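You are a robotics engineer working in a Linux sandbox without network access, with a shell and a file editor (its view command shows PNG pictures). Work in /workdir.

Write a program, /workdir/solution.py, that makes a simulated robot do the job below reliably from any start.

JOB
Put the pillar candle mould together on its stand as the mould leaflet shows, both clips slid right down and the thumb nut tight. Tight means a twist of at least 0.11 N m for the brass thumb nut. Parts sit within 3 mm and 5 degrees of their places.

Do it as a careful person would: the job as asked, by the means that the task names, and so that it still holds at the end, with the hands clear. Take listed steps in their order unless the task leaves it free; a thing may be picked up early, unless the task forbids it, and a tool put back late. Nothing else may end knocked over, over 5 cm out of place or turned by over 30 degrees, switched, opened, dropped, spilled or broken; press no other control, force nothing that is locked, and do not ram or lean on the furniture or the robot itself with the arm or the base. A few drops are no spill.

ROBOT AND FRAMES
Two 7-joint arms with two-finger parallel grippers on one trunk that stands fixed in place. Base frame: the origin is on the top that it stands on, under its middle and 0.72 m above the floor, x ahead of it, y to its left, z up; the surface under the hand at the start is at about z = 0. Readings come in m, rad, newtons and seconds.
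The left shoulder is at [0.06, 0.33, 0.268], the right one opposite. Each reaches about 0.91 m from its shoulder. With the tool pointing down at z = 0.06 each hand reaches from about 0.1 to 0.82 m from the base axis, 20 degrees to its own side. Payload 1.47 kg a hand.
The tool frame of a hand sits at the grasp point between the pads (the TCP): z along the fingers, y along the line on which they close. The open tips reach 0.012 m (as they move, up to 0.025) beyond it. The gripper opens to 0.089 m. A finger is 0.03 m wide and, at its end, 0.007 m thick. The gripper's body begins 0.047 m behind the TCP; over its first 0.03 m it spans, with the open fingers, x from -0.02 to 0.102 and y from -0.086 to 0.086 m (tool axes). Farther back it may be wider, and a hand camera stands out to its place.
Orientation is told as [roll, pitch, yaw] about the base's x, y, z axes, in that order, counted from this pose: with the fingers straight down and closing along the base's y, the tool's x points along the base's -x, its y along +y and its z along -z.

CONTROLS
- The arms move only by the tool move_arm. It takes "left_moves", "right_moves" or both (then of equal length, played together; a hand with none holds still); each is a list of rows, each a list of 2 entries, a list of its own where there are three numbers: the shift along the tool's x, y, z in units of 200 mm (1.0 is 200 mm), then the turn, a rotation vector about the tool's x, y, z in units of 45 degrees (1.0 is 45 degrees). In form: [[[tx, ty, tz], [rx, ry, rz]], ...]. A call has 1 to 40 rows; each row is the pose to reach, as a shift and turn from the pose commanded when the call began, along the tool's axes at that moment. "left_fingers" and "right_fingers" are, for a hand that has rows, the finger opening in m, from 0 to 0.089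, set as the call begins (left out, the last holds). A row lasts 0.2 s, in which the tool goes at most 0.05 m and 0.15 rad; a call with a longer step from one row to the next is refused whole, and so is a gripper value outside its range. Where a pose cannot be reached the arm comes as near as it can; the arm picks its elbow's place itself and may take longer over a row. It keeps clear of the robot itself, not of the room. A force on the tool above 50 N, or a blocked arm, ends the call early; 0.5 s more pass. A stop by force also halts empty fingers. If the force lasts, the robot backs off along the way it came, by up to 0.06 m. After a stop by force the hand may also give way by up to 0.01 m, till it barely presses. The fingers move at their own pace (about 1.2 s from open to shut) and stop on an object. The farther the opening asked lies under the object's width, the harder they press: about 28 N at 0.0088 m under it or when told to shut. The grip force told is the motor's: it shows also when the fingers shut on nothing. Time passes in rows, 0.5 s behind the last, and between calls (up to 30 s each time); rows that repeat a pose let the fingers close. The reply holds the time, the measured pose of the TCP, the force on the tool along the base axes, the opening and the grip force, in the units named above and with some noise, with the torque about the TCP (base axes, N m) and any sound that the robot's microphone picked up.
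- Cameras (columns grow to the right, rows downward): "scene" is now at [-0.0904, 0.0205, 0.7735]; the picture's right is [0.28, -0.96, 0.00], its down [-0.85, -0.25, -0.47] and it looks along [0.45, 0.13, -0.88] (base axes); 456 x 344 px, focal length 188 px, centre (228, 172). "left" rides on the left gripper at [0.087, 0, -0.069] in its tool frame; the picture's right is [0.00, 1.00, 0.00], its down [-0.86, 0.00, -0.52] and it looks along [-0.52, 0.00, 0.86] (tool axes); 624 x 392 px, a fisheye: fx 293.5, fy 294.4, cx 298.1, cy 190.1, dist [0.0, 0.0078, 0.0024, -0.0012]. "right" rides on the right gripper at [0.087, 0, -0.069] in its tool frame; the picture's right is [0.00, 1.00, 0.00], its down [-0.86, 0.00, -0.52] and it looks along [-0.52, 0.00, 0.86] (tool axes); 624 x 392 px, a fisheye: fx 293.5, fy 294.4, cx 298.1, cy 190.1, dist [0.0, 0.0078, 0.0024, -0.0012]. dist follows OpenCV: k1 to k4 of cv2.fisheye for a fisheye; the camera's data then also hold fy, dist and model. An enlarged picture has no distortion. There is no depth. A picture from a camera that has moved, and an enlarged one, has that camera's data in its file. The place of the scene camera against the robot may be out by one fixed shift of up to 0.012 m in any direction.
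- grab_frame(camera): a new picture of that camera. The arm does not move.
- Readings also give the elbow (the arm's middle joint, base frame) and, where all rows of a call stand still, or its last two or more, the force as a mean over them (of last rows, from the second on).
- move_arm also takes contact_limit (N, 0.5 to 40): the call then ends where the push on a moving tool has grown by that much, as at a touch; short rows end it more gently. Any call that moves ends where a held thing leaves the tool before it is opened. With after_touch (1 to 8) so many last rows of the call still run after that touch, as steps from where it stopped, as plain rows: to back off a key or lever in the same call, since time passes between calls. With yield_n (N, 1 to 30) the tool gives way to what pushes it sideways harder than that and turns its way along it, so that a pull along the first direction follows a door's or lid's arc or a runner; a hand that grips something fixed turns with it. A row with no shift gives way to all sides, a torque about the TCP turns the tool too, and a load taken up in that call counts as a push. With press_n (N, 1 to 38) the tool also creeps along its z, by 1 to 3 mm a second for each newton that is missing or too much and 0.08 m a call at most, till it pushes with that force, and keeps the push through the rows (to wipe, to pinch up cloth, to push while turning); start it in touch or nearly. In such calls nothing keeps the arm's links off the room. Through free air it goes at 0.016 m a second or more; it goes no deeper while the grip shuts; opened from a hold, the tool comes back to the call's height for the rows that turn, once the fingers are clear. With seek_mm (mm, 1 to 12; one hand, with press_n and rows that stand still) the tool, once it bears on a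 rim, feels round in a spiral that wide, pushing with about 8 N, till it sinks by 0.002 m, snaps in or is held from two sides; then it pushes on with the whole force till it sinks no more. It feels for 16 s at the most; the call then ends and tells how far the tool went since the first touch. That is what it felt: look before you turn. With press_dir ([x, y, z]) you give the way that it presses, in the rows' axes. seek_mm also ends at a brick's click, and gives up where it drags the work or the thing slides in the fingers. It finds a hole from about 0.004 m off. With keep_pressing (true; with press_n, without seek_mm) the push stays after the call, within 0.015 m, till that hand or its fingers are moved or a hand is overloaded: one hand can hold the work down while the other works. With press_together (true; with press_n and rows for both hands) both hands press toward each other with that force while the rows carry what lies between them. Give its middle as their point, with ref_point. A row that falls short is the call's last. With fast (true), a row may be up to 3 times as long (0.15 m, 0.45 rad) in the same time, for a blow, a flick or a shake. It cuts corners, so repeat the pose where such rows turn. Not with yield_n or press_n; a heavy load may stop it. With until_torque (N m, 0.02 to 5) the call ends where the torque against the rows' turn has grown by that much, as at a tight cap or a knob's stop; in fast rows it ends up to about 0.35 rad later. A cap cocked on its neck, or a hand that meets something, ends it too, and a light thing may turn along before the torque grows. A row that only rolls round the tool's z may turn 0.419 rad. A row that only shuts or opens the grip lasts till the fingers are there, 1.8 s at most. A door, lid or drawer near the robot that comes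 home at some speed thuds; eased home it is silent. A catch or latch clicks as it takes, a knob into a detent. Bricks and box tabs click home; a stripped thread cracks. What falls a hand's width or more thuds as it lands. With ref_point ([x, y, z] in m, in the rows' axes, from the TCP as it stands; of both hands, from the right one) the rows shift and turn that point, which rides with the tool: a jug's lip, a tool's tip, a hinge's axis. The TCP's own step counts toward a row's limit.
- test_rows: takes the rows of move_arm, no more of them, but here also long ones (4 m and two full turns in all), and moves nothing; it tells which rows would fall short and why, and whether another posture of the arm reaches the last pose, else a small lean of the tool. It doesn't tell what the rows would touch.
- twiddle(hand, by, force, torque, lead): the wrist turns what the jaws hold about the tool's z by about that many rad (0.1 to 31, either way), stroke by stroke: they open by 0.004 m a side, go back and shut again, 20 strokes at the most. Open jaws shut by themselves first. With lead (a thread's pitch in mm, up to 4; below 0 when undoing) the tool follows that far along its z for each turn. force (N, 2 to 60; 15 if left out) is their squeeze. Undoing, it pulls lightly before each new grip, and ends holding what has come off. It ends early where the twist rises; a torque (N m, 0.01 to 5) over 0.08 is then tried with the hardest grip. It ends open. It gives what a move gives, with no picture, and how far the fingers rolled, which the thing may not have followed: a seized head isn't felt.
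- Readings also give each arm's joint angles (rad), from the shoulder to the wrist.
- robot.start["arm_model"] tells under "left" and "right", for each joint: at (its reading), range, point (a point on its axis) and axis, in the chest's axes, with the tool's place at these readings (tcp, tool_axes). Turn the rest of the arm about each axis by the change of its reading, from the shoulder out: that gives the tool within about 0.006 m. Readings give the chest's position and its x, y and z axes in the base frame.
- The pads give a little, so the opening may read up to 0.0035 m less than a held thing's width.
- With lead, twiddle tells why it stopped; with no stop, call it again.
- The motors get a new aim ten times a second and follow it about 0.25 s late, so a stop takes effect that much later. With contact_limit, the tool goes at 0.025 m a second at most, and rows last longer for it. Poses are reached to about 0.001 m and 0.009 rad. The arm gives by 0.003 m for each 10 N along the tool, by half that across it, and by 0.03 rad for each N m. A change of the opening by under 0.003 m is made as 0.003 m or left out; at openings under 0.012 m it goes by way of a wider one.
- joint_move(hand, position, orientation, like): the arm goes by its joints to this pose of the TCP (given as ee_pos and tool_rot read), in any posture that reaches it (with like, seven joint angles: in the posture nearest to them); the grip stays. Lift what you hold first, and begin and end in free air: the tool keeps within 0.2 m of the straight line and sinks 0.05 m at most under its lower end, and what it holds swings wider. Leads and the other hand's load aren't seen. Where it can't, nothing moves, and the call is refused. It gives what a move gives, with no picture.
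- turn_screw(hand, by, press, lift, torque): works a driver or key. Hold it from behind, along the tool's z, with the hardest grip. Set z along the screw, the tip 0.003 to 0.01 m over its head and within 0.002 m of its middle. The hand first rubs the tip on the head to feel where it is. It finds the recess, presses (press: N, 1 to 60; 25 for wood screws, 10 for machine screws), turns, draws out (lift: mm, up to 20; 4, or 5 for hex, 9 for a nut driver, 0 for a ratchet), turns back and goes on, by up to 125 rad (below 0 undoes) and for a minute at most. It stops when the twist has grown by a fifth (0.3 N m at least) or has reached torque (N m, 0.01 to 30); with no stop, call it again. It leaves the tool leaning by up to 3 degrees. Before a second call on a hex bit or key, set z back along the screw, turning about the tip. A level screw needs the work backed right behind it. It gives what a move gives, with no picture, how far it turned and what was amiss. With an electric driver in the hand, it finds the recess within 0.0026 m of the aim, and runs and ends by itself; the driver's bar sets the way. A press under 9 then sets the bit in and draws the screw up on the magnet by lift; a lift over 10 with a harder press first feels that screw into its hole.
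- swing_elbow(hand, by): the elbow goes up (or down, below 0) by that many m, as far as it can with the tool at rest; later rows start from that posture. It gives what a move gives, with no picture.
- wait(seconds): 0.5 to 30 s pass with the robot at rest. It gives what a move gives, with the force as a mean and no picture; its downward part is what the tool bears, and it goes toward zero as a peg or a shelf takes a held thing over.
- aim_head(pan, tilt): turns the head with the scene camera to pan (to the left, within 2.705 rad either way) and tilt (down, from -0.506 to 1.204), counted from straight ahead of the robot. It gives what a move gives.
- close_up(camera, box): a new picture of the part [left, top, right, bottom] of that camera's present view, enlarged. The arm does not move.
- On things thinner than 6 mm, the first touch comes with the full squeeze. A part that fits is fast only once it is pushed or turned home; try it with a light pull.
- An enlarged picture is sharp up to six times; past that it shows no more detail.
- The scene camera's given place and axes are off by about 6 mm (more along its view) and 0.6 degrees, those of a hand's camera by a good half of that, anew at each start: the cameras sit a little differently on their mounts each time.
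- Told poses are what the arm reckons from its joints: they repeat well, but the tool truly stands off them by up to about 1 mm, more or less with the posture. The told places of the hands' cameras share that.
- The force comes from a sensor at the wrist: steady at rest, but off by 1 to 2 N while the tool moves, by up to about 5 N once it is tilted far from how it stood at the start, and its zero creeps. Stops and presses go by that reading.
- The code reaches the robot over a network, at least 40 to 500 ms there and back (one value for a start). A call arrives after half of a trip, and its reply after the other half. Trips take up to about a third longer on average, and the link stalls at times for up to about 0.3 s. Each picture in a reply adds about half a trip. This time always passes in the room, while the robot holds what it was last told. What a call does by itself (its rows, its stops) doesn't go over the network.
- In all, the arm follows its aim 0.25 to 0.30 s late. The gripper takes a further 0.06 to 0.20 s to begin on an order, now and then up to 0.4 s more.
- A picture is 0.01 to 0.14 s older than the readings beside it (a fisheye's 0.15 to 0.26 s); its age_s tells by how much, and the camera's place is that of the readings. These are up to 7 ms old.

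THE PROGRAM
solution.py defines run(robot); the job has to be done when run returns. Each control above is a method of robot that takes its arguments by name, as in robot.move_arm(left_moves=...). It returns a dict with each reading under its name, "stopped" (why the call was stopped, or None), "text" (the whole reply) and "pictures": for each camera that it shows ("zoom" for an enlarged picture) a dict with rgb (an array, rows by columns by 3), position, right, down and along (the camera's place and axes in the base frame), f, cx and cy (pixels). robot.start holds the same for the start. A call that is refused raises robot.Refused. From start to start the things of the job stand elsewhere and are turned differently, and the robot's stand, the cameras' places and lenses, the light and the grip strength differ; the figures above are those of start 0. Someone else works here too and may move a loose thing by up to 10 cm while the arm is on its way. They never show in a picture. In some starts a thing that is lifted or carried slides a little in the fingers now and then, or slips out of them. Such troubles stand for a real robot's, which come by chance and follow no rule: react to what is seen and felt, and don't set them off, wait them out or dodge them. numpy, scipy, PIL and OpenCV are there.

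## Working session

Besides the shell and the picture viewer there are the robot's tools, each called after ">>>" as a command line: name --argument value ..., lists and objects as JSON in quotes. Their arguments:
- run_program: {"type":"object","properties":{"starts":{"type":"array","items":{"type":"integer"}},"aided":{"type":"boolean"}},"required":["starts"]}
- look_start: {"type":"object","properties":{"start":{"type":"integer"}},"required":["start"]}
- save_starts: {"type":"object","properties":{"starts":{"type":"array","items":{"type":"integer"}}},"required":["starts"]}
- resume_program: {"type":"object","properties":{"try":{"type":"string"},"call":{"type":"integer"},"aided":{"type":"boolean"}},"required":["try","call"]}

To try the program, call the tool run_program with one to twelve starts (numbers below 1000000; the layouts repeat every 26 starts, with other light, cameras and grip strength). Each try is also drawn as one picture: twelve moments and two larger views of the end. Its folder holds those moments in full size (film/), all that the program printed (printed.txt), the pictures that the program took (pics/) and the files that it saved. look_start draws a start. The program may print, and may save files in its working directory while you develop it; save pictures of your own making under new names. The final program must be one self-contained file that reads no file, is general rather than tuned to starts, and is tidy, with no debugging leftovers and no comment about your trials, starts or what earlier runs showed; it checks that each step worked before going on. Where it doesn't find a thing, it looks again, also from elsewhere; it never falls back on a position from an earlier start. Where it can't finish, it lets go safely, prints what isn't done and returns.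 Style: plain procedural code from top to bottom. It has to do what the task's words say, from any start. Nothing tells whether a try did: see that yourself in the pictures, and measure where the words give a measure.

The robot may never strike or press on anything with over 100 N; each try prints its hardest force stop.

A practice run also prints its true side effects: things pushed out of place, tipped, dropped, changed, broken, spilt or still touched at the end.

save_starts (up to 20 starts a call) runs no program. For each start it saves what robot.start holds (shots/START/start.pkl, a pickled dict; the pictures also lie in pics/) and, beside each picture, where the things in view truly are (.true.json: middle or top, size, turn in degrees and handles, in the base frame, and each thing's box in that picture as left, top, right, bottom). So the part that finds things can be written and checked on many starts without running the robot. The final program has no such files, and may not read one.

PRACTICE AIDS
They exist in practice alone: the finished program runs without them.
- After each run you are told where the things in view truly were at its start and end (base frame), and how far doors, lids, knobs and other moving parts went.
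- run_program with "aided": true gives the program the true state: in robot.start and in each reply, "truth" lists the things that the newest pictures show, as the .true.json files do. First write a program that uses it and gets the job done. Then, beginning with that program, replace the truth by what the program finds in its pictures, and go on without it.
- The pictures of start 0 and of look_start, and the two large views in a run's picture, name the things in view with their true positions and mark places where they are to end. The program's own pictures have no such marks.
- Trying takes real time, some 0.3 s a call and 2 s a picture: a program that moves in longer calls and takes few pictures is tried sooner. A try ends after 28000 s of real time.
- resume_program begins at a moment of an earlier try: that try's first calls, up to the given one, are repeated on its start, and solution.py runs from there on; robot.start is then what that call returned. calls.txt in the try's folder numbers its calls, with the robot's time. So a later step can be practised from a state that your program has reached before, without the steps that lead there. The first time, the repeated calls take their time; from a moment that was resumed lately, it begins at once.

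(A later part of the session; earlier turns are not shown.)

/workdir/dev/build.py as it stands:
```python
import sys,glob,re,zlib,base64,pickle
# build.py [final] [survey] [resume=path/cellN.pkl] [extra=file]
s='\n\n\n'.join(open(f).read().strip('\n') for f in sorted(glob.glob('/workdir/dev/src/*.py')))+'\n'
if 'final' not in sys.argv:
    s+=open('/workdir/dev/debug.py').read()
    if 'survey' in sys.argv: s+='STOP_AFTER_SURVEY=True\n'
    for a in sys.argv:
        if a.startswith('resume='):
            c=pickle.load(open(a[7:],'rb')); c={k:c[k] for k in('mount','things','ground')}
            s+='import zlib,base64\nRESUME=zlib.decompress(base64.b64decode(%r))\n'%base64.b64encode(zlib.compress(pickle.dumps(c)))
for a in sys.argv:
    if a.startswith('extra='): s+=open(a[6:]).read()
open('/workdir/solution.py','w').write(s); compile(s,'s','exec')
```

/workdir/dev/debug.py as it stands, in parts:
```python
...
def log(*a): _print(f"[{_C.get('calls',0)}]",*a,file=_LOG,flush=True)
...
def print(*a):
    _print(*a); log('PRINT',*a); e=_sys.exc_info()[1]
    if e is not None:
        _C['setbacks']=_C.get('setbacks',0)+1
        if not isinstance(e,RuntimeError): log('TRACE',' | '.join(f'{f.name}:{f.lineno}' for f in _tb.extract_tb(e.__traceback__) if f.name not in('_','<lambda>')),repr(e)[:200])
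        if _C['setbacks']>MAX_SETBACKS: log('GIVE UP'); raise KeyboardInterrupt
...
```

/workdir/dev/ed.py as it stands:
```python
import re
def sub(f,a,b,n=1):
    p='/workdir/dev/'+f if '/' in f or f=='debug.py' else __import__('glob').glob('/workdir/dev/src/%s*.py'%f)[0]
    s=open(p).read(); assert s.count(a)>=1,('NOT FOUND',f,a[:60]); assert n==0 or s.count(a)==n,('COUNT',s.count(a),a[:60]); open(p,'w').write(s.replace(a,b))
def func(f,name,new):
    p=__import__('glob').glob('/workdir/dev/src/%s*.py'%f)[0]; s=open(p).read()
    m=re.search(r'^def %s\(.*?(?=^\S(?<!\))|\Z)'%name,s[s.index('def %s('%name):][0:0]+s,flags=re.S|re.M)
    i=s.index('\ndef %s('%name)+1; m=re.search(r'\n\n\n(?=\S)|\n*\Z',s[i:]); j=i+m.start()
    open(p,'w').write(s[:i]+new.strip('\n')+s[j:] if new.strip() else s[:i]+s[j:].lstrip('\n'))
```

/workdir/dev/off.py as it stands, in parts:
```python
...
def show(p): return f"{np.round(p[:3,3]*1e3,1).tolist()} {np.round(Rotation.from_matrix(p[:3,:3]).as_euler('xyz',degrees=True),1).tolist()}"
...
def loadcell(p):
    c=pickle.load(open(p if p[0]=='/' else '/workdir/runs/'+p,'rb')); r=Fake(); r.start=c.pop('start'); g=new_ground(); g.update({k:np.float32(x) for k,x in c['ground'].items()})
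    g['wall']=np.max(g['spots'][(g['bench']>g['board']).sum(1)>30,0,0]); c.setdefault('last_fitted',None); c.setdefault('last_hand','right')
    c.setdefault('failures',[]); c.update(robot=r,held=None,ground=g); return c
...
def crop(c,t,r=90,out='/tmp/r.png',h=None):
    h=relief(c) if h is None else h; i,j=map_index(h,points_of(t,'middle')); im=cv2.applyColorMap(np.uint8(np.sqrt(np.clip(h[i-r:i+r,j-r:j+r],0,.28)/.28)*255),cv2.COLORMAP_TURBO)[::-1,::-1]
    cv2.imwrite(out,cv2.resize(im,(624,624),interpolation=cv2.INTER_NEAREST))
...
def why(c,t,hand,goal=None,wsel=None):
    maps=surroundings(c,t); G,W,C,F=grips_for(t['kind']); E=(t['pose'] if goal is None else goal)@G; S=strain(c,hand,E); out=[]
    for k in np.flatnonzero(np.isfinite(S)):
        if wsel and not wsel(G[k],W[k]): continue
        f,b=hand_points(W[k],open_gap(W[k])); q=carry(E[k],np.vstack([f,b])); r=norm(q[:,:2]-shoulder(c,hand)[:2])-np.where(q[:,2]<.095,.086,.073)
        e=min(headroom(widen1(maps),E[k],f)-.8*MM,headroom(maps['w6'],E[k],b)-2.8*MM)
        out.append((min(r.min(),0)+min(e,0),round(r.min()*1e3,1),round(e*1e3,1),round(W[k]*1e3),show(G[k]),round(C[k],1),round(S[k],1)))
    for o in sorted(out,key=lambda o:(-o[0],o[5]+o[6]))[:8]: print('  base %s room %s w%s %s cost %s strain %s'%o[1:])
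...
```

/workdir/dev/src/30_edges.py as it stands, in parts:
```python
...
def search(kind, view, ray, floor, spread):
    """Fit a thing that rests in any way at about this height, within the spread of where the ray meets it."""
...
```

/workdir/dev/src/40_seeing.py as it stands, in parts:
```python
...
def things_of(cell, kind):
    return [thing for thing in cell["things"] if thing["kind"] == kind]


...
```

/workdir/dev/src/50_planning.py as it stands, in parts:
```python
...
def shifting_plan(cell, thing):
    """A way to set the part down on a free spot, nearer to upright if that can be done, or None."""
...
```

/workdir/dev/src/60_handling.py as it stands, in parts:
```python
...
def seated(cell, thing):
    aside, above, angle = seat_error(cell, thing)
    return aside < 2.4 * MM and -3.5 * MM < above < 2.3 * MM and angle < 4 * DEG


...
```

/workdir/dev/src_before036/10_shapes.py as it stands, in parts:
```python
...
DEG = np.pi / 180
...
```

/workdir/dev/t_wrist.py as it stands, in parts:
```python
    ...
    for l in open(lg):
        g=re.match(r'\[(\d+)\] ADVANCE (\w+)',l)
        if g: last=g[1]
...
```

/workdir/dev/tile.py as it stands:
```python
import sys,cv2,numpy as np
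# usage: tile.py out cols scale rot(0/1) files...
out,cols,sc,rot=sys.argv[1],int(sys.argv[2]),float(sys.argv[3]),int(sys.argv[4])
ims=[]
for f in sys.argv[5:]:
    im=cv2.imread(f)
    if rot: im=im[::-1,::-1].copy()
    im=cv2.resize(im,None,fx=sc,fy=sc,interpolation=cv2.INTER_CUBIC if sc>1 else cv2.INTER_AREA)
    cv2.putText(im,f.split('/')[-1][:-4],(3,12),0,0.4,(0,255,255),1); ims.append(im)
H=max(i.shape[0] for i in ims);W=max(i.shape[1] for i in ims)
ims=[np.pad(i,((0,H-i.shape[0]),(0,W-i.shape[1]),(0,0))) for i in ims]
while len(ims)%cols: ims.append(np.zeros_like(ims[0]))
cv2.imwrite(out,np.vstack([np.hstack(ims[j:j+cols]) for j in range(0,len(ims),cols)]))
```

```bash
cd /workdir && awk '/^\[286\] fitting/,/^\[320\]/' runs/036_start59/log.txt | grep -v "unseen\|refused" | cut -c1-150 | head -24; echo; awk '/^\[420\] fitting/,/ADVANCE collar/' runs/036_start59/log.txt | grep -v "unseen\|refused" | cut -c1-150 | tail -12; for s in 111 137 163; do echo $s; grep -B14 "ADVANCE collar" runs/036_start$s/log.txt | head -14| grep -v "unseen\|refused" | cut -c1-150 | grep "clip \|move"; done
```

```text
[286] fitting_plan clip [249.5, -634.2, 5.6] [-0.0, -0.2, -80.0] 3.1s right w 12 grip [0.0, -6.7, 85.0] [180.0, 15.0, -90.0] goal [184.8, -352.1, 39.1
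[286]   pick_up
[288]     m079 nut  0.85 d=3.3mm 0.4deg [180.4, -702.5, 6.8] [0.0, 0.1, 2.3]  
[289]     m080 clip  0.95 d=3.6mm 0.9deg [246.7, -635.3, 7.5] [-0.9, -0.0, -80.2]  
[292]     m081 clip  0.94 d=1.1mm 0.3deg [247.5, -635.2, 6.7] [-0.6, 0.0, -80.2]  
[295]     m082 clip held 0.88 d=0.5mm 1.1deg [247.6, -635.4, 37.0] [-0.6, 0.5, -79.2]  
[295]   fit_on
[298]     m083 clip held 0.93 d=3.8mm 0.9deg [182.9, -352.1, 103.0] [0.7, -0.4, 89.7]  
[299]     sight [-0.4, 0.2, -0.2]
[299]   lower_into
[308] ADVANCE clip t=503.9 real=502
[308]   push_down
[314]       move right [178.1, -352.1, 120.4] err [0.6, -0.3, -1.7] F [-0.6, 0.7, 5.0] open 0.0 {'press_n': 6.6} elbow 0.55
[316]     m084 clip  0.85 d=3.1mm 4.7deg [187.3, -351.5, 23.6] [-0.7, -0.1, 85.4]  
[318]   inspect
[322]     m085 clip  0.93 d=4.6mm 1.1deg [184.2, -350.8, 20.3] [0.4, -0.2, 85.8]  
[329]     m086 clip  0.77 d=7.7mm 2.8deg [191.0, -349.9, 23.8] [-1.7, -0.7, 87.6]  
[330] fitting_plan clip [191.0, -349.9, 23.8] [-1.7, -0.7, 87.6] 0.6s NONE
[330] shifting_plan clip [191.0, -349.9, 23.8] [-1.7, -0.7, 87.6] 0.4s NONE
[330]   look_from right (-32, 0.21)
[334]     m087 search clip 0.86 v=0.8 [185.1, -353.0, 19.8] [-0.2, -0.1, 85.9] 0.5s
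[334]   look_from right (12, 0.21)
[337]   look_from right (62, 0.24)
[340]   look_from right (25, 0.42)

[422]     m098 clip  0.87 d=3.6mm 0.9deg [381.4, -343.6, 1.4] [-0.6, 0.0, 120.3]  
[425]     m099 clip  0.86 d=0.9mm 0.3deg [381.0, -343.8, 0.6] [-0.3, 0.1, 120.5]  
[428]     m100 clip held 0.89 d=1.5mm 0.6deg [379.4, -345.2, 30.5] [0.3, 0.2, 120.2]  
[428]   fit_on
[430]     m101 clip held 0.89 d=2.6mm 0.5deg [185.5, -352.0, 103.4] [-0.2, 0.1, 90.0]  
[431]     sight [-0.1, 0.1, -0.0]
[431]   lower_into
[440] ADVANCE clip t=695.3 real=678
[440]   push_down
[446]       move right [178.2, -352.3, 120.1] err [0.4, -0.0, -2.0] F [-0.7, 1.2, 7.5] open 0.0 {'press_n': 6.5} elbow 0.55
[448]     m102 clip  0.86 d=2.5mm 2.4deg [186.8, -351.5, 23.3] [-0.7, -0.2, 87.9]  
[450] ADVANCE collar t=719.7 real=699
111
[196]     m049 clip  0.93 d=3.7mm 1.0deg [247.2, -635.0, 7.7] [-0.9, 0.1, -80.3]  
[199]     m050 clip  0.95 d=0.8mm 0.4deg [247.5, -635.2, 7.0] [-0.5, 0.1, -80.2]  
[202]     m051 clip held 0.88 d=0.8mm 0.7deg [248.0, -635.9, 36.8] [-0.5, -0.5, -79.8]  
[205]     m052 clip held 0.91 d=0.3mm 0.2deg [184.3, -352.5, 105.9] [0.2, 0.1, 90.0]  
[215] ADVANCE clip t=479.4 real=468
[221]       move right [178.3, -352.1, 120.2] err [0.5, -0.2, -1.9] F [-1.8, -0.1, 6.6] open 0.0 {'press_n': 6.0} elbow 0.55
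[223]     m053 clip  0.89 d=4.8mm 1.4deg [188.6, -352.4, 25.0] [-1.4, -0.1, 90.4]  
[229]     m054 clip  0.94 d=5.8mm 1.6deg [184.2, -352.0, 21.2] [0.2, -0.3, 90.5]  
137
[190]       move right [241.8, -635.8, 139.3] err [-1.4, -0.0, -1.6] F [0.0, 0.3, -0.2] open 0.0211 {} elbow 0.56
[192]     m047 clip  0.95 d=3.6mm 0.8deg [247.1, -635.8, 8.1] [-0.8, 0.0, -80.5]  
[195]     m048 clip  0.96 d=0.9mm 0.3deg [247.5, -635.6, 7.3] [-0.5, 0.0, -80.4]  
[198]     m049 clip held 0.87 d=1.0mm 0.2deg [248.3, -635.5, 37.1] [-0.5, 0.1, -80.5]  
[201]     m050 clip held 0.87 d=0.7mm 0.8deg [187.6, -351.8, 106.1] [-0.2, -0.2, 88.7]  
[211] ADVANCE clip t=402.2 real=410
[217]       move right [179.2, -352.5, 120.1] err [1.0, -0.2, -2.0] F [-1.0, 0.9, 7.0] open 0.0 {'press_n': 6.0} elbow 0.55
[219]     m051 clip  0.88 d=0.9mm 0.7deg [185.0, -352.0, 22.8] [-0.4, 0.1, 90.4]  
163
[335]     m083 clip  0.96 d=4.0mm 0.9deg [247.0, -635.4, 7.9] [-0.9, 0.1, -80.3]  
[338]     m084 clip  0.96 d=1.3mm 0.3deg [247.8, -635.7, 7.0] [-0.7, 0.1, -80.3]  
[341]     m085 clip held 0.87 d=0.3mm 0.3deg [247.4, -635.4, 36.5] [-0.7, -0.3, -80.3]  
[344]     m086 clip held 0.91 d=0.7mm 0.4deg [184.9, -350.7, 105.8] [0.2, -0.2, 89.7]  
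[354] ADVANCE clip t=757.5 real=731
[360]       move right [178.7, -351.8, 120.2] err [1.0, 0.2, -1.9] F [-1.5, 0.2, 6.0] open 0.0 {'press_n': 6.0} elbow 0.55
[362]     m087 clip  0.88 d=2.5mm 0.3deg [186.5, -352.1, 24.1] [0.0, 0.2, 90.2]  
```

```bash
cd /workdir && python3 - <<'E'
import sys; sys.path.insert(0,'/workdir/dev')
from ed import *
sub('60','and angle < 4 * DEG','and angle < 3.5 * DEG')
E
cat > /tmp/t4.py <<'E'
exec(open('/workdir/dev/off.py').read())
import os
print(sorted(os.path.basename(f) for f in glob.glob('/workdir/runs/036_start119/cell*.pkl')))
c=loadcell('036_start119/cell143.pkl'); t=[t for t in things_of(c,'half') if t['loose']][0]; print(show(t['pose']),t['sureness'])
why(c,t,'left'); crop(c,t,150,'/tmp/r.png')
E
python3 /tmp/t4.py; python3 dev/tile.py /tmp/a.png 2 0.8 0 /tmp/r.png runs/036_start119/m028.jpg
```

```text
['cell108.pkl', 'cell143.pkl', 'cell188.pkl', 'cell241.pkl', 'cell250.pkl', 'cell293.pkl', 'cell318.pkl', 'cell337.pkl', 'cell363.pkl', 'cell388.pkl', 'cell414.pkl', 'cell440.pkl', 'cell466.pkl', 'cell481.pkl', 'cell525.pkl', 'cell545.pkl', 'cell561.pkl', 'cell585.pkl', 'cell608.pkl', 'cell64.pkl', 'cell88.pkl', 'cell98.pkl']
[180.7, 399.8, 0.6] [90.0, -0.0, -126.7] 40.0
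  base 20.1 room -2.8 w80 [-7.8, 40.3, 40.0] [-90.0, 0.0, -170.0] cost 2.9 strain 1.1
  base 24.0 room -3.5 w80 [-11.7, 39.6, 40.0] [-90.0, 0.0, -170.0] cost 3.0 strain 1.0
  base 27.9 room -4.2 w80 [-15.7, 38.9, 40.0] [-90.0, 0.0, -170.0] cost 3.2 strain 0.9
  base 19.8 room -4.3 w80 [-7.5, 38.8, 40.0] [-90.0, 0.0, -170.0] cost 2.0 strain 1.1
  base 30.4 room -4.6 w80 [-18.1, 38.5, 40.0] [-90.0, 0.0, -170.0] cost 3.2 strain 0.9
  base 23.7 room -5.0 w80 [-11.5, 38.1, 40.0] [-90.0, 0.0, -170.0] cost 2.1 strain 1.0
  base 19.6 room -5.3 w80 [-7.3, 37.9, 40.0] [-90.0, 0.0, -170.0] cost 1.7 strain 1.1
  base 27.7 room -5.7 w80 [-15.4, 37.4, 40.0] [-90.0, 0.0, -170.0] cost 2.3 strain 0.9
```

View /tmp/a.png

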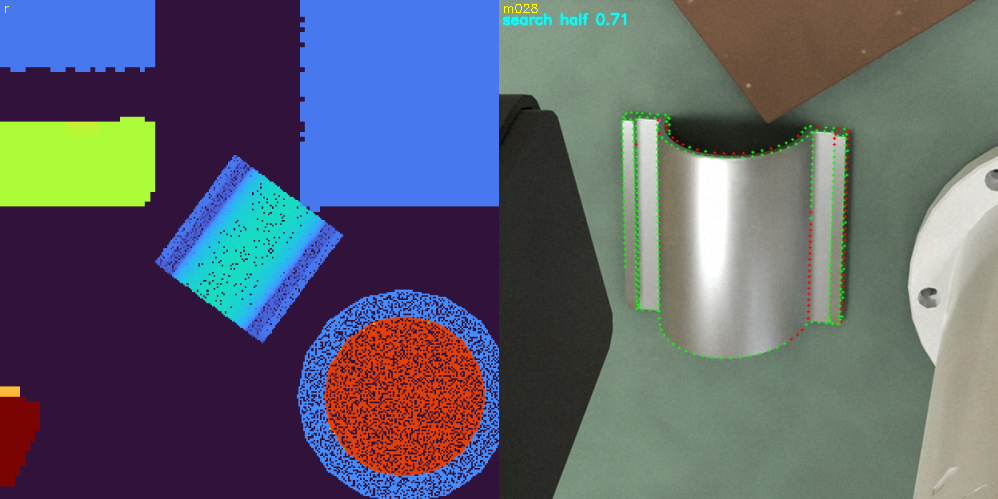

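```bash
cd /workdir && cat > /tmp/t5.py <<'E'
exec(open('/workdir/dev/off.py').read())
import re
w0=widened
for run in sorted(glob.glob('/workdir/runs/0*_start*/log.txt')):
    n=int(run.split('start')[1].split('/')[0])
    if n%26!=15 or int(run.split('/')[-2][:3])<25: continue
    last=None
    for l in open(run):
        g=re.match(r'\[(\d+)\] ADVANCE (\w+)',l)
        if g: last=g[1]
        if re.search(r'shifting_plan half \[1[78]',l):
            try: c=loadcell(run.replace('log.txt',f'cell{last}.pkl'))
            except Exception: continue
            ts=[t for t in things_of(c,'half') if t['loose'] and t['pose'][2,2]<.5]
            if not ts: continue
            out=[]
            for m in (6,4,3,2):
                widened=lambda h,k: w0(h,m if k==6 else k)
                p=shifting_plan(c,ts[0]); out.append((m,show(p['grip'])[:22] if p else None))
            print(run.split('/')[-2],last,'NONE' in l,out,flush=True)
E
python3 /tmp/t5.py
```

```text
025_start15 130 True [(6, None), (4, None), (3, None), (2, '[11.4, 42.5, 40.0] [-9')]
025_start15 176 False [(6, '[-10.7, 33.7, 40.0] [-'), (4, '[-10.7, 33.7, 40.0] [-'), (3, '[-10.7, 33.7, 40.0] [-'), (2, '[-10.7, 33.7, 40.0] [-')]
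026_start15 178 True [(6, None), (4, None), (3, None), (2, None)]
026_start15 231 False [(6, '[-7.0, 35.9, 40.0] [-9'), (4, '[-7.0, 35.9, 40.0] [-9'), (3, '[-7.0, 35.9, 40.0] [-9'), (2, '[-7.0, 35.9, 40.0] [-9')]
033_start67 139 True [(6, None), (4, None), (3, None), (2, None)]
033_start67 186 False [(6, '[-6.7, 34.4, 40.0] [-9'), (4, '[-6.7, 34.4, 40.0] [-9'), (3, '[-6.7, 34.4, 40.0] [-9'), (2, '[-6.7, 34.4, 40.0] [-9')]
034_start93 143 False [(6, '[-10.7, 33.7, 40.0] [-'), (4, '[-10.7, 33.7, 40.0] [-'), (3, '[-10.7, 33.7, 40.0] [-'), (2, '[-10.7, 33.7, 40.0] [-')]
036_start119 143 True [(6, None), (4, None), (3, None), (2, None)]
036_start119 188 False [(6, '[-6.7, 34.4, 40.0] [-9'), (4, '[-6.7, 34.4, 40.0] [-9'), (3, '[-6.7, 34.4, 40.0] [-9'), (2, '[-6.7, 34.4, 40.0] [-9')]
```

```bash
cd /workdir && python3 dev/build.py
```

```text
(no output)
```

>>> run_program --starts '[1046,1048,1049,1053,1060,1063,1043,1059]'

```text
start 1046: the program ran to its end; ended at 952 s after 447 calls; force stops 0; side effects: none; picture: runs/037_start1046/film.png
truly, at the start (base frame, m): red rubber seal middle [0.303, 0.271, 0.012], turned -71.0 degrees; mould half middle [0.39, 0.37, 0.014], turned 90.0 degrees; blue mould clip middle [0.303, -0.24, 0.041], turned -85.0 degrees; mould half middle [0.229, 0.339, 0.046], turned 111.0 degrees; blue mould clip middle [0.298, -0.175, 0.041], turned -85.0 degrees; yellow pouring collar middle [0.238, 0.222, 0.019], turned 8.0 degrees; centring bar middle [0.291, -0.333, 0.011], turned -95.0 degrees; brass thumb nut middle [0.187, -0.362, 0.01], turned -70.0 degrees; mould leaflet middle [0.521, -0.296, 0.133], turned -78.0 degrees; mould stand middle [0.235, -0.04, 0.066], turned -90.0 degrees; mould clip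 board middle [0.253, -0.244, 0.012], turned -85.0 degrees
truly, at the end (base frame, m): red rubber seal middle [0.235, -0.04, 0.02], turned -116.0 degrees; mould half middle [0.249, -0.04, 0.054], turned -90.0 degrees; blue mould clip middle [0.235, -0.002, 0.057], turned 90.0 degrees; mould half middle [0.221, -0.04, 0.054], turned 91.0 degrees; blue mould clip middle [0.235, -0.078, 0.057], turned -90.0 degrees; yellow pouring collar middle [0.236, -0.04, 0.099], turned -44.0 degrees; centring bar middle [0.235, -0.04, 0.117], turned -90.0 degrees; brass thumb nut middle [0.235, -0.04, 0.128], turned 43.0 degrees; drilled craft stick middle [0.32, 0.498, 0.015], turned -90.0 degrees; sticky-footed wick middle [0.2, 0.501, 0.037], turned 0.0 degrees; drilled craft stick middle [0.32, 0.546, 0.015], turned -90.0 degrees; mould leaflet middle [0.521, -0.296, 0.133], turned -78.0 degrees; sticky-footed wick middle [0.2, 0.547, 0.037], turned 0.0 degrees; mould shell board middle [0.269, 0.287, 0.003], turned -82.0 degrees; stick board middle [0.32, 0.57, 0.007], turned -90.0 degrees; drilled craft stick middle [0.32, 0.594, 0.015], turned -90.0 degrees
Setback: a part slipped out of the fingers on the way.
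Setback: a part slipped out of the fingers on the way.
Setback: a part slipped out of the fingers on the way.
The mould is assembled and the nut is tight.

start 1048: the program ran to its end; ended at 1239 s after 486 calls; force stops 0; side effects: none; picture: runs/037_start1048/film.png
truly, at the start (base frame, m): red rubber seal middle [0.38, 0.203, 0.012], turned -88.0 degrees; mould half middle [0.221, 0.287, 0.045], turned -175.0 degrees; blue mould clip middle [0.342, -0.304, 0.041], turned -88.0 degrees; mould half middle [0.437, 0.339, 0.014], turned 91.0 degrees; blue mould clip middle [0.34, -0.239, 0.041], turned -88.0 degrees; yellow pouring collar middle [0.211, 0.142, 0.016], turned 58.0 degrees; centring bar middle [0.36, -0.374, 0.011], turned 109.0 degrees; brass thumb nut middle [0.217, -0.351, 0.012], turned -177.0 degrees; mould leaflet middle [0.523, -0.382, 0.133], turned -93.0 degrees; mould stand middle [0.285, -0.09, 0.066], turned -90.0 degrees; mould clip board middle [0.292, -0.305, 0.012], turned -88.0 degrees; mould shell board middle [0.31, 0.235, 0.003], turned -90.0 degrees
truly, at the end (base frame, m): red rubber seal middle [0.285, -0.09, 0.02], turned -133.0 degrees; mould half middle [0.299, -0.09, 0.054], turned -90.0 degrees; blue mould clip middle [0.285, -0.052, 0.057], turned 90.0 degrees; mould half middle [0.271, -0.09, 0.054], turned 89.0 degrees; blue mould clip middle [0.284, -0.128, 0.057], turned -90.0 degrees; yellow pouring collar middle [0.285, -0.091, 0.099], turned 25.0 degrees; centring bar middle [0.285, -0.09, 0.117], turned -90.0 degrees; brass thumb nut middle [0.285, -0.09, 0.128], turned -140.0 degrees; sticky-footed wick middle [0.25, 0.451, 0.037], turned 0.0 degrees; drilled craft stick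 middle [0.37, 0.448, 0.015], turned -90.0 degrees; mould leaflet middle [0.523, -0.382, 0.133], turned -93.0 degrees; sticky-footed wick middle [0.25, 0.497, 0.037], turned 0.0 degrees; drilled craft stick middle [0.37, 0.496, 0.015], turned -90.0 degrees; sticky-footed wick middle [0.25, 0.543, 0.037], turned 0.0 degrees; drilled craft stick middle [0.37, 0.544, 0.015], turned -90.0 degrees; stick board middle [0.37, 0.52, 0.007], turned -90.0 degrees
Setback: a part slipped out of the fingers on the way.
Setback: the half did not come up with the hand.
Setback: a part slipped out of the fingers on the way.
The mould is assembled and the nut is tight.

start 1049: the program ran to its end; ended at 1009 s after 372 calls; force stops 0; side effects: none; picture: runs/037_start1049/film.png
truly, at the start (base frame, m): red rubber seal middle [0.323, 0.187, 0.012], turned 164.0 degrees; mould half middle [0.224, 0.333, 0.046], turned 89.0 degrees; blue mould clip middle [0.296, -0.236, 0.041], turned -84.0 degrees; mould half middle [0.388, 0.326, 0.014], turned -36.0 degrees; blue mould clip middle [0.289, -0.172, 0.041], turned -84.0 degrees; yellow pouring collar middle [0.166, 0.211, 0.016], turned 19.0 degrees; centring bar middle [0.294, -0.34, 0.011], turned 57.0 degrees; brass thumb nut middle [0.236, -0.264, 0.012], turned 78.0 degrees; mould leaflet middle [0.515, -0.331, 0.133], turned -76.0 degrees; mould stand middle [0.235, -0.04, 0.066], turned -90.0 degrees; mould clip board middle [0.247, -0.242, 0.012], turned -84.0 degrees; mould shell board middle [0.263, 0.26, 0.003], turned -89.0 degrees
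truly, at the end (base frame, m): red rubber seal middle [0.235, -0.04, 0.02], turned 110.0 degrees; mould half middle [0.221, -0.039, 0.054], turned 89.0 degrees; blue mould clip middle [0.236, -0.001, 0.057], turned 90.0 degrees; mould half middle [0.249, -0.039, 0.054], turned -91.0 degrees; blue mould clip middle [0.235, -0.077, 0.057], turned -89.0 degrees; yellow pouring collar middle [0.235, -0.04, 0.099], turned -59.0 degrees; centring bar middle [0.235, -0.04, 0.117], turned 90.0 degrees; brass thumb nut middle [0.235, -0.04, 0.128], turned 76.0 degrees; drilled craft stick middle [0.32, 0.498, 0.015], turned -90.0 degrees; mould leaflet middle [0.515, -0.331, 0.133], turned -76.0 degrees; sticky-footed wick middle [0.2, 0.501, 0.037], turned 0.0 degrees; drilled craft stick middle [0.32, 0.546, 0.015], turned -90.0 degrees; sticky-footed wick middle [0.2, 0.547, 0.037], turned 0.0 degrees; stick board middle [0.32, 0.57, 0.007], turned -90.0 degrees; drilled craft stick middle [0.32, 0.594, 0.015], turned -90.0 degrees; mould shell board middle [0.263, 0.26, 0.003], turned -89.0 degrees
Setback: the nut is not between the fingers.
The mould is assembled and the nut is tight.

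start 1053: the program ran to its end; ended at 854 s after 351 calls; force stops 0; side effects: none; picture: runs/037_start1053/film.png
truly, at the start (base frame, m): red rubber seal middle [0.318, 0.222, 0.012], turned -133.0 degrees; mould half middle [0.209, 0.224, 0.046], turned 159.0 degrees; blue mould clip middle [0.301, -0.26, 0.041], turned -95.0 degrees; mould half middle [0.391, 0.372, 0.014], turned -76.0 degrees; blue mould clip middle [0.307, -0.195, 0.041], turned -95.0 degrees; yellow pouring collar middle [0.283, 0.338, 0.019], turned 3.0 degrees; centring bar middle [0.339, -0.331, 0.01], turned -48.0 degrees; brass thumb nut middle [0.216, -0.307, 0.012], turned -5.0 degrees; mould leaflet middle [0.537, -0.276, 0.133], turned -76.0 degrees; mould stand middle [0.235, -0.04, 0.066], turned -90.0 degrees; mould clip board middle [0.251, -0.255, 0.012], turned -95.0 degrees; mould shell board middle [0.267, 0.297, 0.003], turned -87.0 degrees
truly, at the end (base frame, m): red rubber seal middle [0.235, -0.04, 0.02], turned -163.0 degrees; mould half middle [0.249, -0.041, 0.054], turned -90.0 degrees; blue mould clip middle [0.235, -0.002, 0.057], turned 89.0 degrees; mould half middle [0.222, -0.04, 0.054], turned 90.0 degrees; blue mould clip middle [0.235, -0.079, 0.057], turned -90.0 degrees; yellow pouring collar middle [0.236, -0.041, 0.099], turned -51.0 degrees; centring bar middle [0.235, -0.04, 0.117], turned 90.0 degrees; brass thumb nut middle [0.235, -0.04, 0.128], turned -17.0 degrees; drilled craft stick middle [0.32, 0.498, 0.015], turned -90.0 degrees; sticky-footed wick middle [0.2, 0.501, 0.037], turned 0.0 degrees; drilled craft stick middle [0.32, 0.546, 0.015], turned -90.0 degrees; sticky-footed wick middle [0.2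, 0.547, 0.037], turned 0.0 degrees; mould shell board middle [0.267, 0.297, 0.003], turned -87.0 degrees; stick board middle [0.32, 0.57, 0.007], turned -90.0 degrees; mould leaflet middle [0.537, -0.276, 0.133], turned -76.0 degrees; drilled craft stick middle [0.32, 0.594, 0.015], turned -90.0 degrees
Setback: the nut is not between the fingers.
The mould is assembled and the nut is tight.

start 1060: the program ran to its end; ended at 1197 s after 557 calls; force stops 0; side effects: none; picture: runs/037_start1060/film.png
truly, at the start (base frame, m): red rubber seal middle [0.205, 0.37, 0.012], turned 4.0 degrees; mould half middle [0.219, 0.126, 0.014], turned 177.0 degrees; blue mould clip middle [0.31, -0.25, 0.041], turned -90.0 degrees; mould half middle [0.3, 0.37, 0.046], turned 87.0 degrees; blue mould clip middle [0.31, -0.185, 0.041], turned -90.0 degrees; yellow pouring collar middle [0.209, 0.277, 0.019], turned 85.0 degrees; centring bar middle [0.214, -0.273, 0.011], turned 117.0 degrees; brass thumb nut middle [0.206, -0.369, 0.006], turned -108.0 degrees; mould leaflet middle [0.543, -0.333, 0.133], turned -81.0 degrees; mould stand middle [0.235, -0.04, 0.066], turned -90.0 degrees; mould clip board middle [0.26, -0.25, 0.012], turned -90.0 degrees; mould shell board middle [0.26, 0.285, 0.003], turned -90.0 degrees
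truly, at the end (base frame, m): red rubber seal middle [0.235, -0.04, 0.02], turned 41.0 degrees; mould half middle [0.249, -0.041, 0.054], turned -90.0 degrees; blue mould clip middle [0.235, -0.002, 0.057], turned 90.0 degrees; mould half middle [0.221, -0.041, 0.054], turned 90.0 degrees; blue mould clip middle [0.234, -0.079, 0.057], turned -90.0 degrees; yellow pouring collar middle [0.236, -0.041, 0.099], turned 25.0 degrees; centring bar middle [0.235, -0.04, 0.117], turned 90.0 degrees; brass thumb nut middle [0.235, -0.04, 0.128], turned -1.0 degrees; drilled craft stick middle [0.32, 0.498, 0.015], turned -90.0 degrees; sticky-footed wick middle [0.2, 0.501, 0.037], turned 0.0 degrees; drilled craft stick middle [0.32, 0.546, 0.015], turned -90.0 degrees; mould leaflet middle [0.543, -0.333, 0.133], turned -81.0 degrees; sticky-footed wick middle [0.2, 0.547, 0.037], turned 0.0 degrees; stick board middle [0.32, 0.57, 0.007], turned -90.0 degrees; mould shell board middle [0.26, 0.285, 0.003], turned -90.0 degrees; drilled craft stick middle [0.32, 0.594, 0.015], turned -90.0 degrees
Setback: a part slipped out of the fingers on the way.
Setback: the seal did not come up with the hand.
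Setback: the half did not come up with the hand.
Setback: the collar has slid too far.
Setback: a part slipped out of the fingers on the way.
The mould is assembled and the nut is tight.

start 1063: the program ran to its end; ended at 1206 s after 468 calls; force stops 0; side effects: none; picture: runs/037_start1063/film.png
truly, at the start (base frame, m): red rubber seal middle [0.296, 0.254, 0.012], turned -1.0 degrees; mould half middle [0.234, 0.39, 0.046], turned 5.0 degrees; blue mould clip middle [0.31, -0.235, 0.041], turned -86.0 degrees; mould half middle [0.392, 0.387, 0.014], turned 65.0 degrees; blue mould clip middle [0.305, -0.17, 0.041], turned -86.0 degrees; yellow pouring collar middle [0.171, 0.233, 0.019], turned 166.0 degrees; centring bar middle [0.258, -0.191, 0.011], turned 88.0 degrees; brass thumb nut middle [0.22, -0.368, 0.006], turned 102.0 degrees; mould leaflet middle [0.508, -0.326, 0.133], turned -86.0 degrees; mould stand middle [0.235, -0.04, 0.066], turned -90.0 degrees; mould shell board middle [0.252, 0.315, 0.003], turned -91.0 degrees; mould clip board middle [0.26, -0.239, 0.012], turned -86.0 degrees
truly, at the end (base frame, m): red rubber seal middle [0.235, -0.04, 0.02], turned -46.0 degrees; mould half middle [0.249, -0.041, 0.054], turned -89.0 degrees; blue mould clip middle [0.236, -0.003, 0.057], turned 90.0 degrees; mould half middle [0.222, -0.041, 0.054], turned 91.0 degrees; blue mould clip middle [0.236, -0.079, 0.057], turned -90.0 degrees; yellow pouring collar middle [0.236, -0.041, 0.099], turned 176.0 degrees; centring bar middle [0.235, -0.04, 0.117], turned 90.0 degrees; brass thumb nut middle [0.235, -0.04, 0.128], turned 156.0 degrees; drilled craft stick middle [0.32, 0.498, 0.015], turned -90.0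 degrees; mould leaflet middle [0.508, -0.326, 0.133], turned -86.0 degrees; sticky-footed wick middle [0.2, 0.501, 0.037], turned 0.0 degrees; drilled craft stick middle [0.32, 0.546, 0.015], turned -90.0 degrees; mould shell board middle [0.252, 0.315, 0.003], turned -91.0 degrees; sticky-footed wick middle [0.2, 0.547, 0.037], turned 0.0 degrees; stick board middle [0.32, 0.57, 0.007], turned -90.0 degrees; drilled craft stick middle [0.32, 0.594, 0.015], turned -90.0 degrees
Setback: a part slipped out of the fingers on the way.
Setback: a part slipped out of the fingers on the way.
The mould is assembled and the nut is tight.

start 1043: the program ran to its end; ended at 802 s after 301 calls; force stops 0; side effects: none; picture: runs/037_start1043/film.png
truly, at the start (base frame, m): red rubber seal middle [0.321, 0.21, 0.012], turned -172.0 degrees; mould half middle [0.219, 0.358, 0.046], turned -92.0 degrees; blue mould clip middle [0.305, -0.276, 0.041], turned -100.0 degrees; mould half middle [0.293, 0.373, 0.046], turned 59.0 degrees; blue mould clip middle [0.316, -0.212, 0.041], turned -100.0 degrees; yellow pouring collar middle [0.171, 0.211, 0.016], turned -16.0 degrees; centring bar middle [0.303, -0.354, 0.011], turned -172.0 degrees; brass thumb nut middle [0.164, -0.341, 0.012], turned 159.0 degrees; mould leaflet middle [0.543, -0.354, 0.133], turned -89.0 degrees; mould stand middle [0.235, -0.04, 0.066], turned -90.0 degrees; mould clip board middle [0.255, -0.268, 0.012], turned -100.0 degrees
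truly, at the end (base frame, m): red rubber seal middle [0.235, -0.04, 0.02], turned 149.0 degrees; mould half middle [0.249, -0.041, 0.054], turned -90.0 degrees; blue mould clip middle [0.234, -0.003, 0.057], turned 90.0 degrees; mould half middle [0.221, -0.041, 0.054], turned 90.0 degrees; blue mould clip middle [0.235, -0.079, 0.057], turned -90.0 degrees; yellow pouring collar middle [0.235, -0.041, 0.099], turned -57.0 degrees; centring bar middle [0.235, -0.04, 0.117], turned -90.0 degrees; brass thumb nut middle [0.235, -0.04, 0.128], turned -162.0 degrees; drilled craft stick middle [0.32, 0.498, 0.015], turned -90.0 degrees; sticky-footed wick middle [0.2, 0.501, 0.037], turned 0.0 degrees; drilled craft stick middle [0.32, 0.546, 0.015], turned -90.0 degrees; mould leaflet middle [0.543, -0.354, 0.133], turned -89.0 degrees; mould shell board middle [0.263, 0.308, 0.003], turned -92.0 degrees; sticky-footed wick middle [0.2, 0.547, 0.037], turned 0.0 degrees; stick board middle [0.32, 0.57, 0.007], turned -90.0 degrees; drilled craft stick middle [0.32, 0.594, 0.015], turned -90.0 degrees
The mould is assembled and the nut is tight.

start 1059: the program ran to its end; ended at 824 s after 357 calls; force stops 0; side effects: none; picture: runs/037_start1059/film.png
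truly, at the start (base frame, m): red rubber seal middle [0.335, 0.217, 0.012], turned 21.0 degrees; mould half middle [0.19, 0.373, 0.046], turned 166.0 degrees; blue mould clip middle [0.303, -0.247, 0.041], turned -92.0 degrees; mould half middle [0.312, 0.353, 0.046], turned 98.0 degrees; blue mould clip middle [0.305, -0.182, 0.041], turned -92.0 degrees; yellow pouring collar middle [0.222, 0.266, 0.019], turned -178.0 degrees; centring bar middle [0.187, -0.242, 0.011], turned -12.0 degrees; brass thumb nut middle [0.175, -0.351, 0.011], turned -74.0 degrees; mould leaflet middle [0.524, -0.317, 0.133], turned -77.0 degrees; mould clip board middle [0.253, -0.245, 0.012], turned -92.0 degrees; mould stand middle [0.235, -0.04, 0.066], turned -90.0 degrees; mould shell board middle [0.262, 0.298, 0.003], turned -86.0 degrees
truly, at the end (base frame, m): red rubber seal middle [0.235, -0.04, 0.02], turned -16.0 degrees; mould half middle [0.249, -0.041, 0.054], turned -90.0 degrees; blue mould clip middle [0.235, -0.003, 0.057], turned 90.0 degrees; mould half middle [0.221, -0.041, 0.054], turned 90.0 degrees; blue mould clip middle [0.234, -0.079, 0.057], turned -90.0 degrees; yellow pouring collar middle [0.235, -0.042, 0.099], turned 109.0 degrees; centring bar middle [0.235, -0.04, 0.117], turned 90.0 degrees; brass thumb nut middle [0.235, -0.04, 0.128], turned -67.0 degrees; drilled craft stick middle [0.32, 0.498, 0.015], turned -90.0 degrees; sticky-footed wick middle [0.2, 0.501, 0.037], turned 0.0 degrees; drilled craft stick middle [0.32, 0.546, 0.015], turned -90.0 degrees; mould leaflet middle [0.524, -0.317, 0.133], turned -77.0 degrees; sticky-footed wick middle [0.2, 0.547, 0.037], turned 0.0 degrees; mould shell board middle [0.262, 0.298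, 0.003], turned -86.0 degrees; stick board middle [0.32, 0.57, 0.007], turned -90.0 degrees; drilled craft stick middle [0.32, 0.594, 0.015], turned -90.0 degrees
Setback: a part slipped out of the fingers on the way.
The mould is assembled and the nut is tight.
```

```bash
cd /workdir; cat runs/037*/log.txt | grep -c "leant\|TRACE"; for f in runs/03[67]*/log.txt; do awk '/_plan .*tilts/{p=$3" w"$0} /PRINT Setback: (a part slipped|the .* did not come|the .* slid)/{match(p,/ w [0-9]+ /); w=substr(p,RSTART,RLENGTH); match(p,/tilts.*/); split(p,a," "); print a[1],w,substr(p,RSTART),$5,$6,$7}' $f; done | sort | tr '\n' ';'
```

```text
0
bar  w 76  tilts [25, 30] part slipped out;collar  w 59  tilts [0, 0] part slipped out;collar  w 59  tilts [15, 15] collar has slid;collar  w 59  tilts [15, 15] part slipped out;half  w 80  tilts [10, 7] part slipped out;half  w 80  tilts [25, 22] part slipped out;half  w 80  tilts [29, 60] part slipped out;half  w 80  tilts [3, 5] part slipped out;half  w 80  tilts [30, 27] part slipped out;half  w 80  tilts [30, 38] part slipped out;half  w 80  tilts [30, 60] part slipped out;half  w 80  tilts [34, 55] half did not;half  w 80  tilts [39, 50] half did not;half  w 80  tilts [46, 45] part slipped out;half  w 80  tilts [5, 2] half did not;half  w 80  tilts [5, 2] part slipped out;half  w 80  tilts [7, 5] half did not;half  w 80  tilts [9, 13] half did not;half  w 80  tilts [9, 13] part slipped out;seal  w 49  tilts [0, 0] part slipped out;seal  w 49  tilts [0, 0] part slipped out;seal  w 49  tilts [0, 0] seal did not;seal  w 49  tilts [20, 20] part slipped out;
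```

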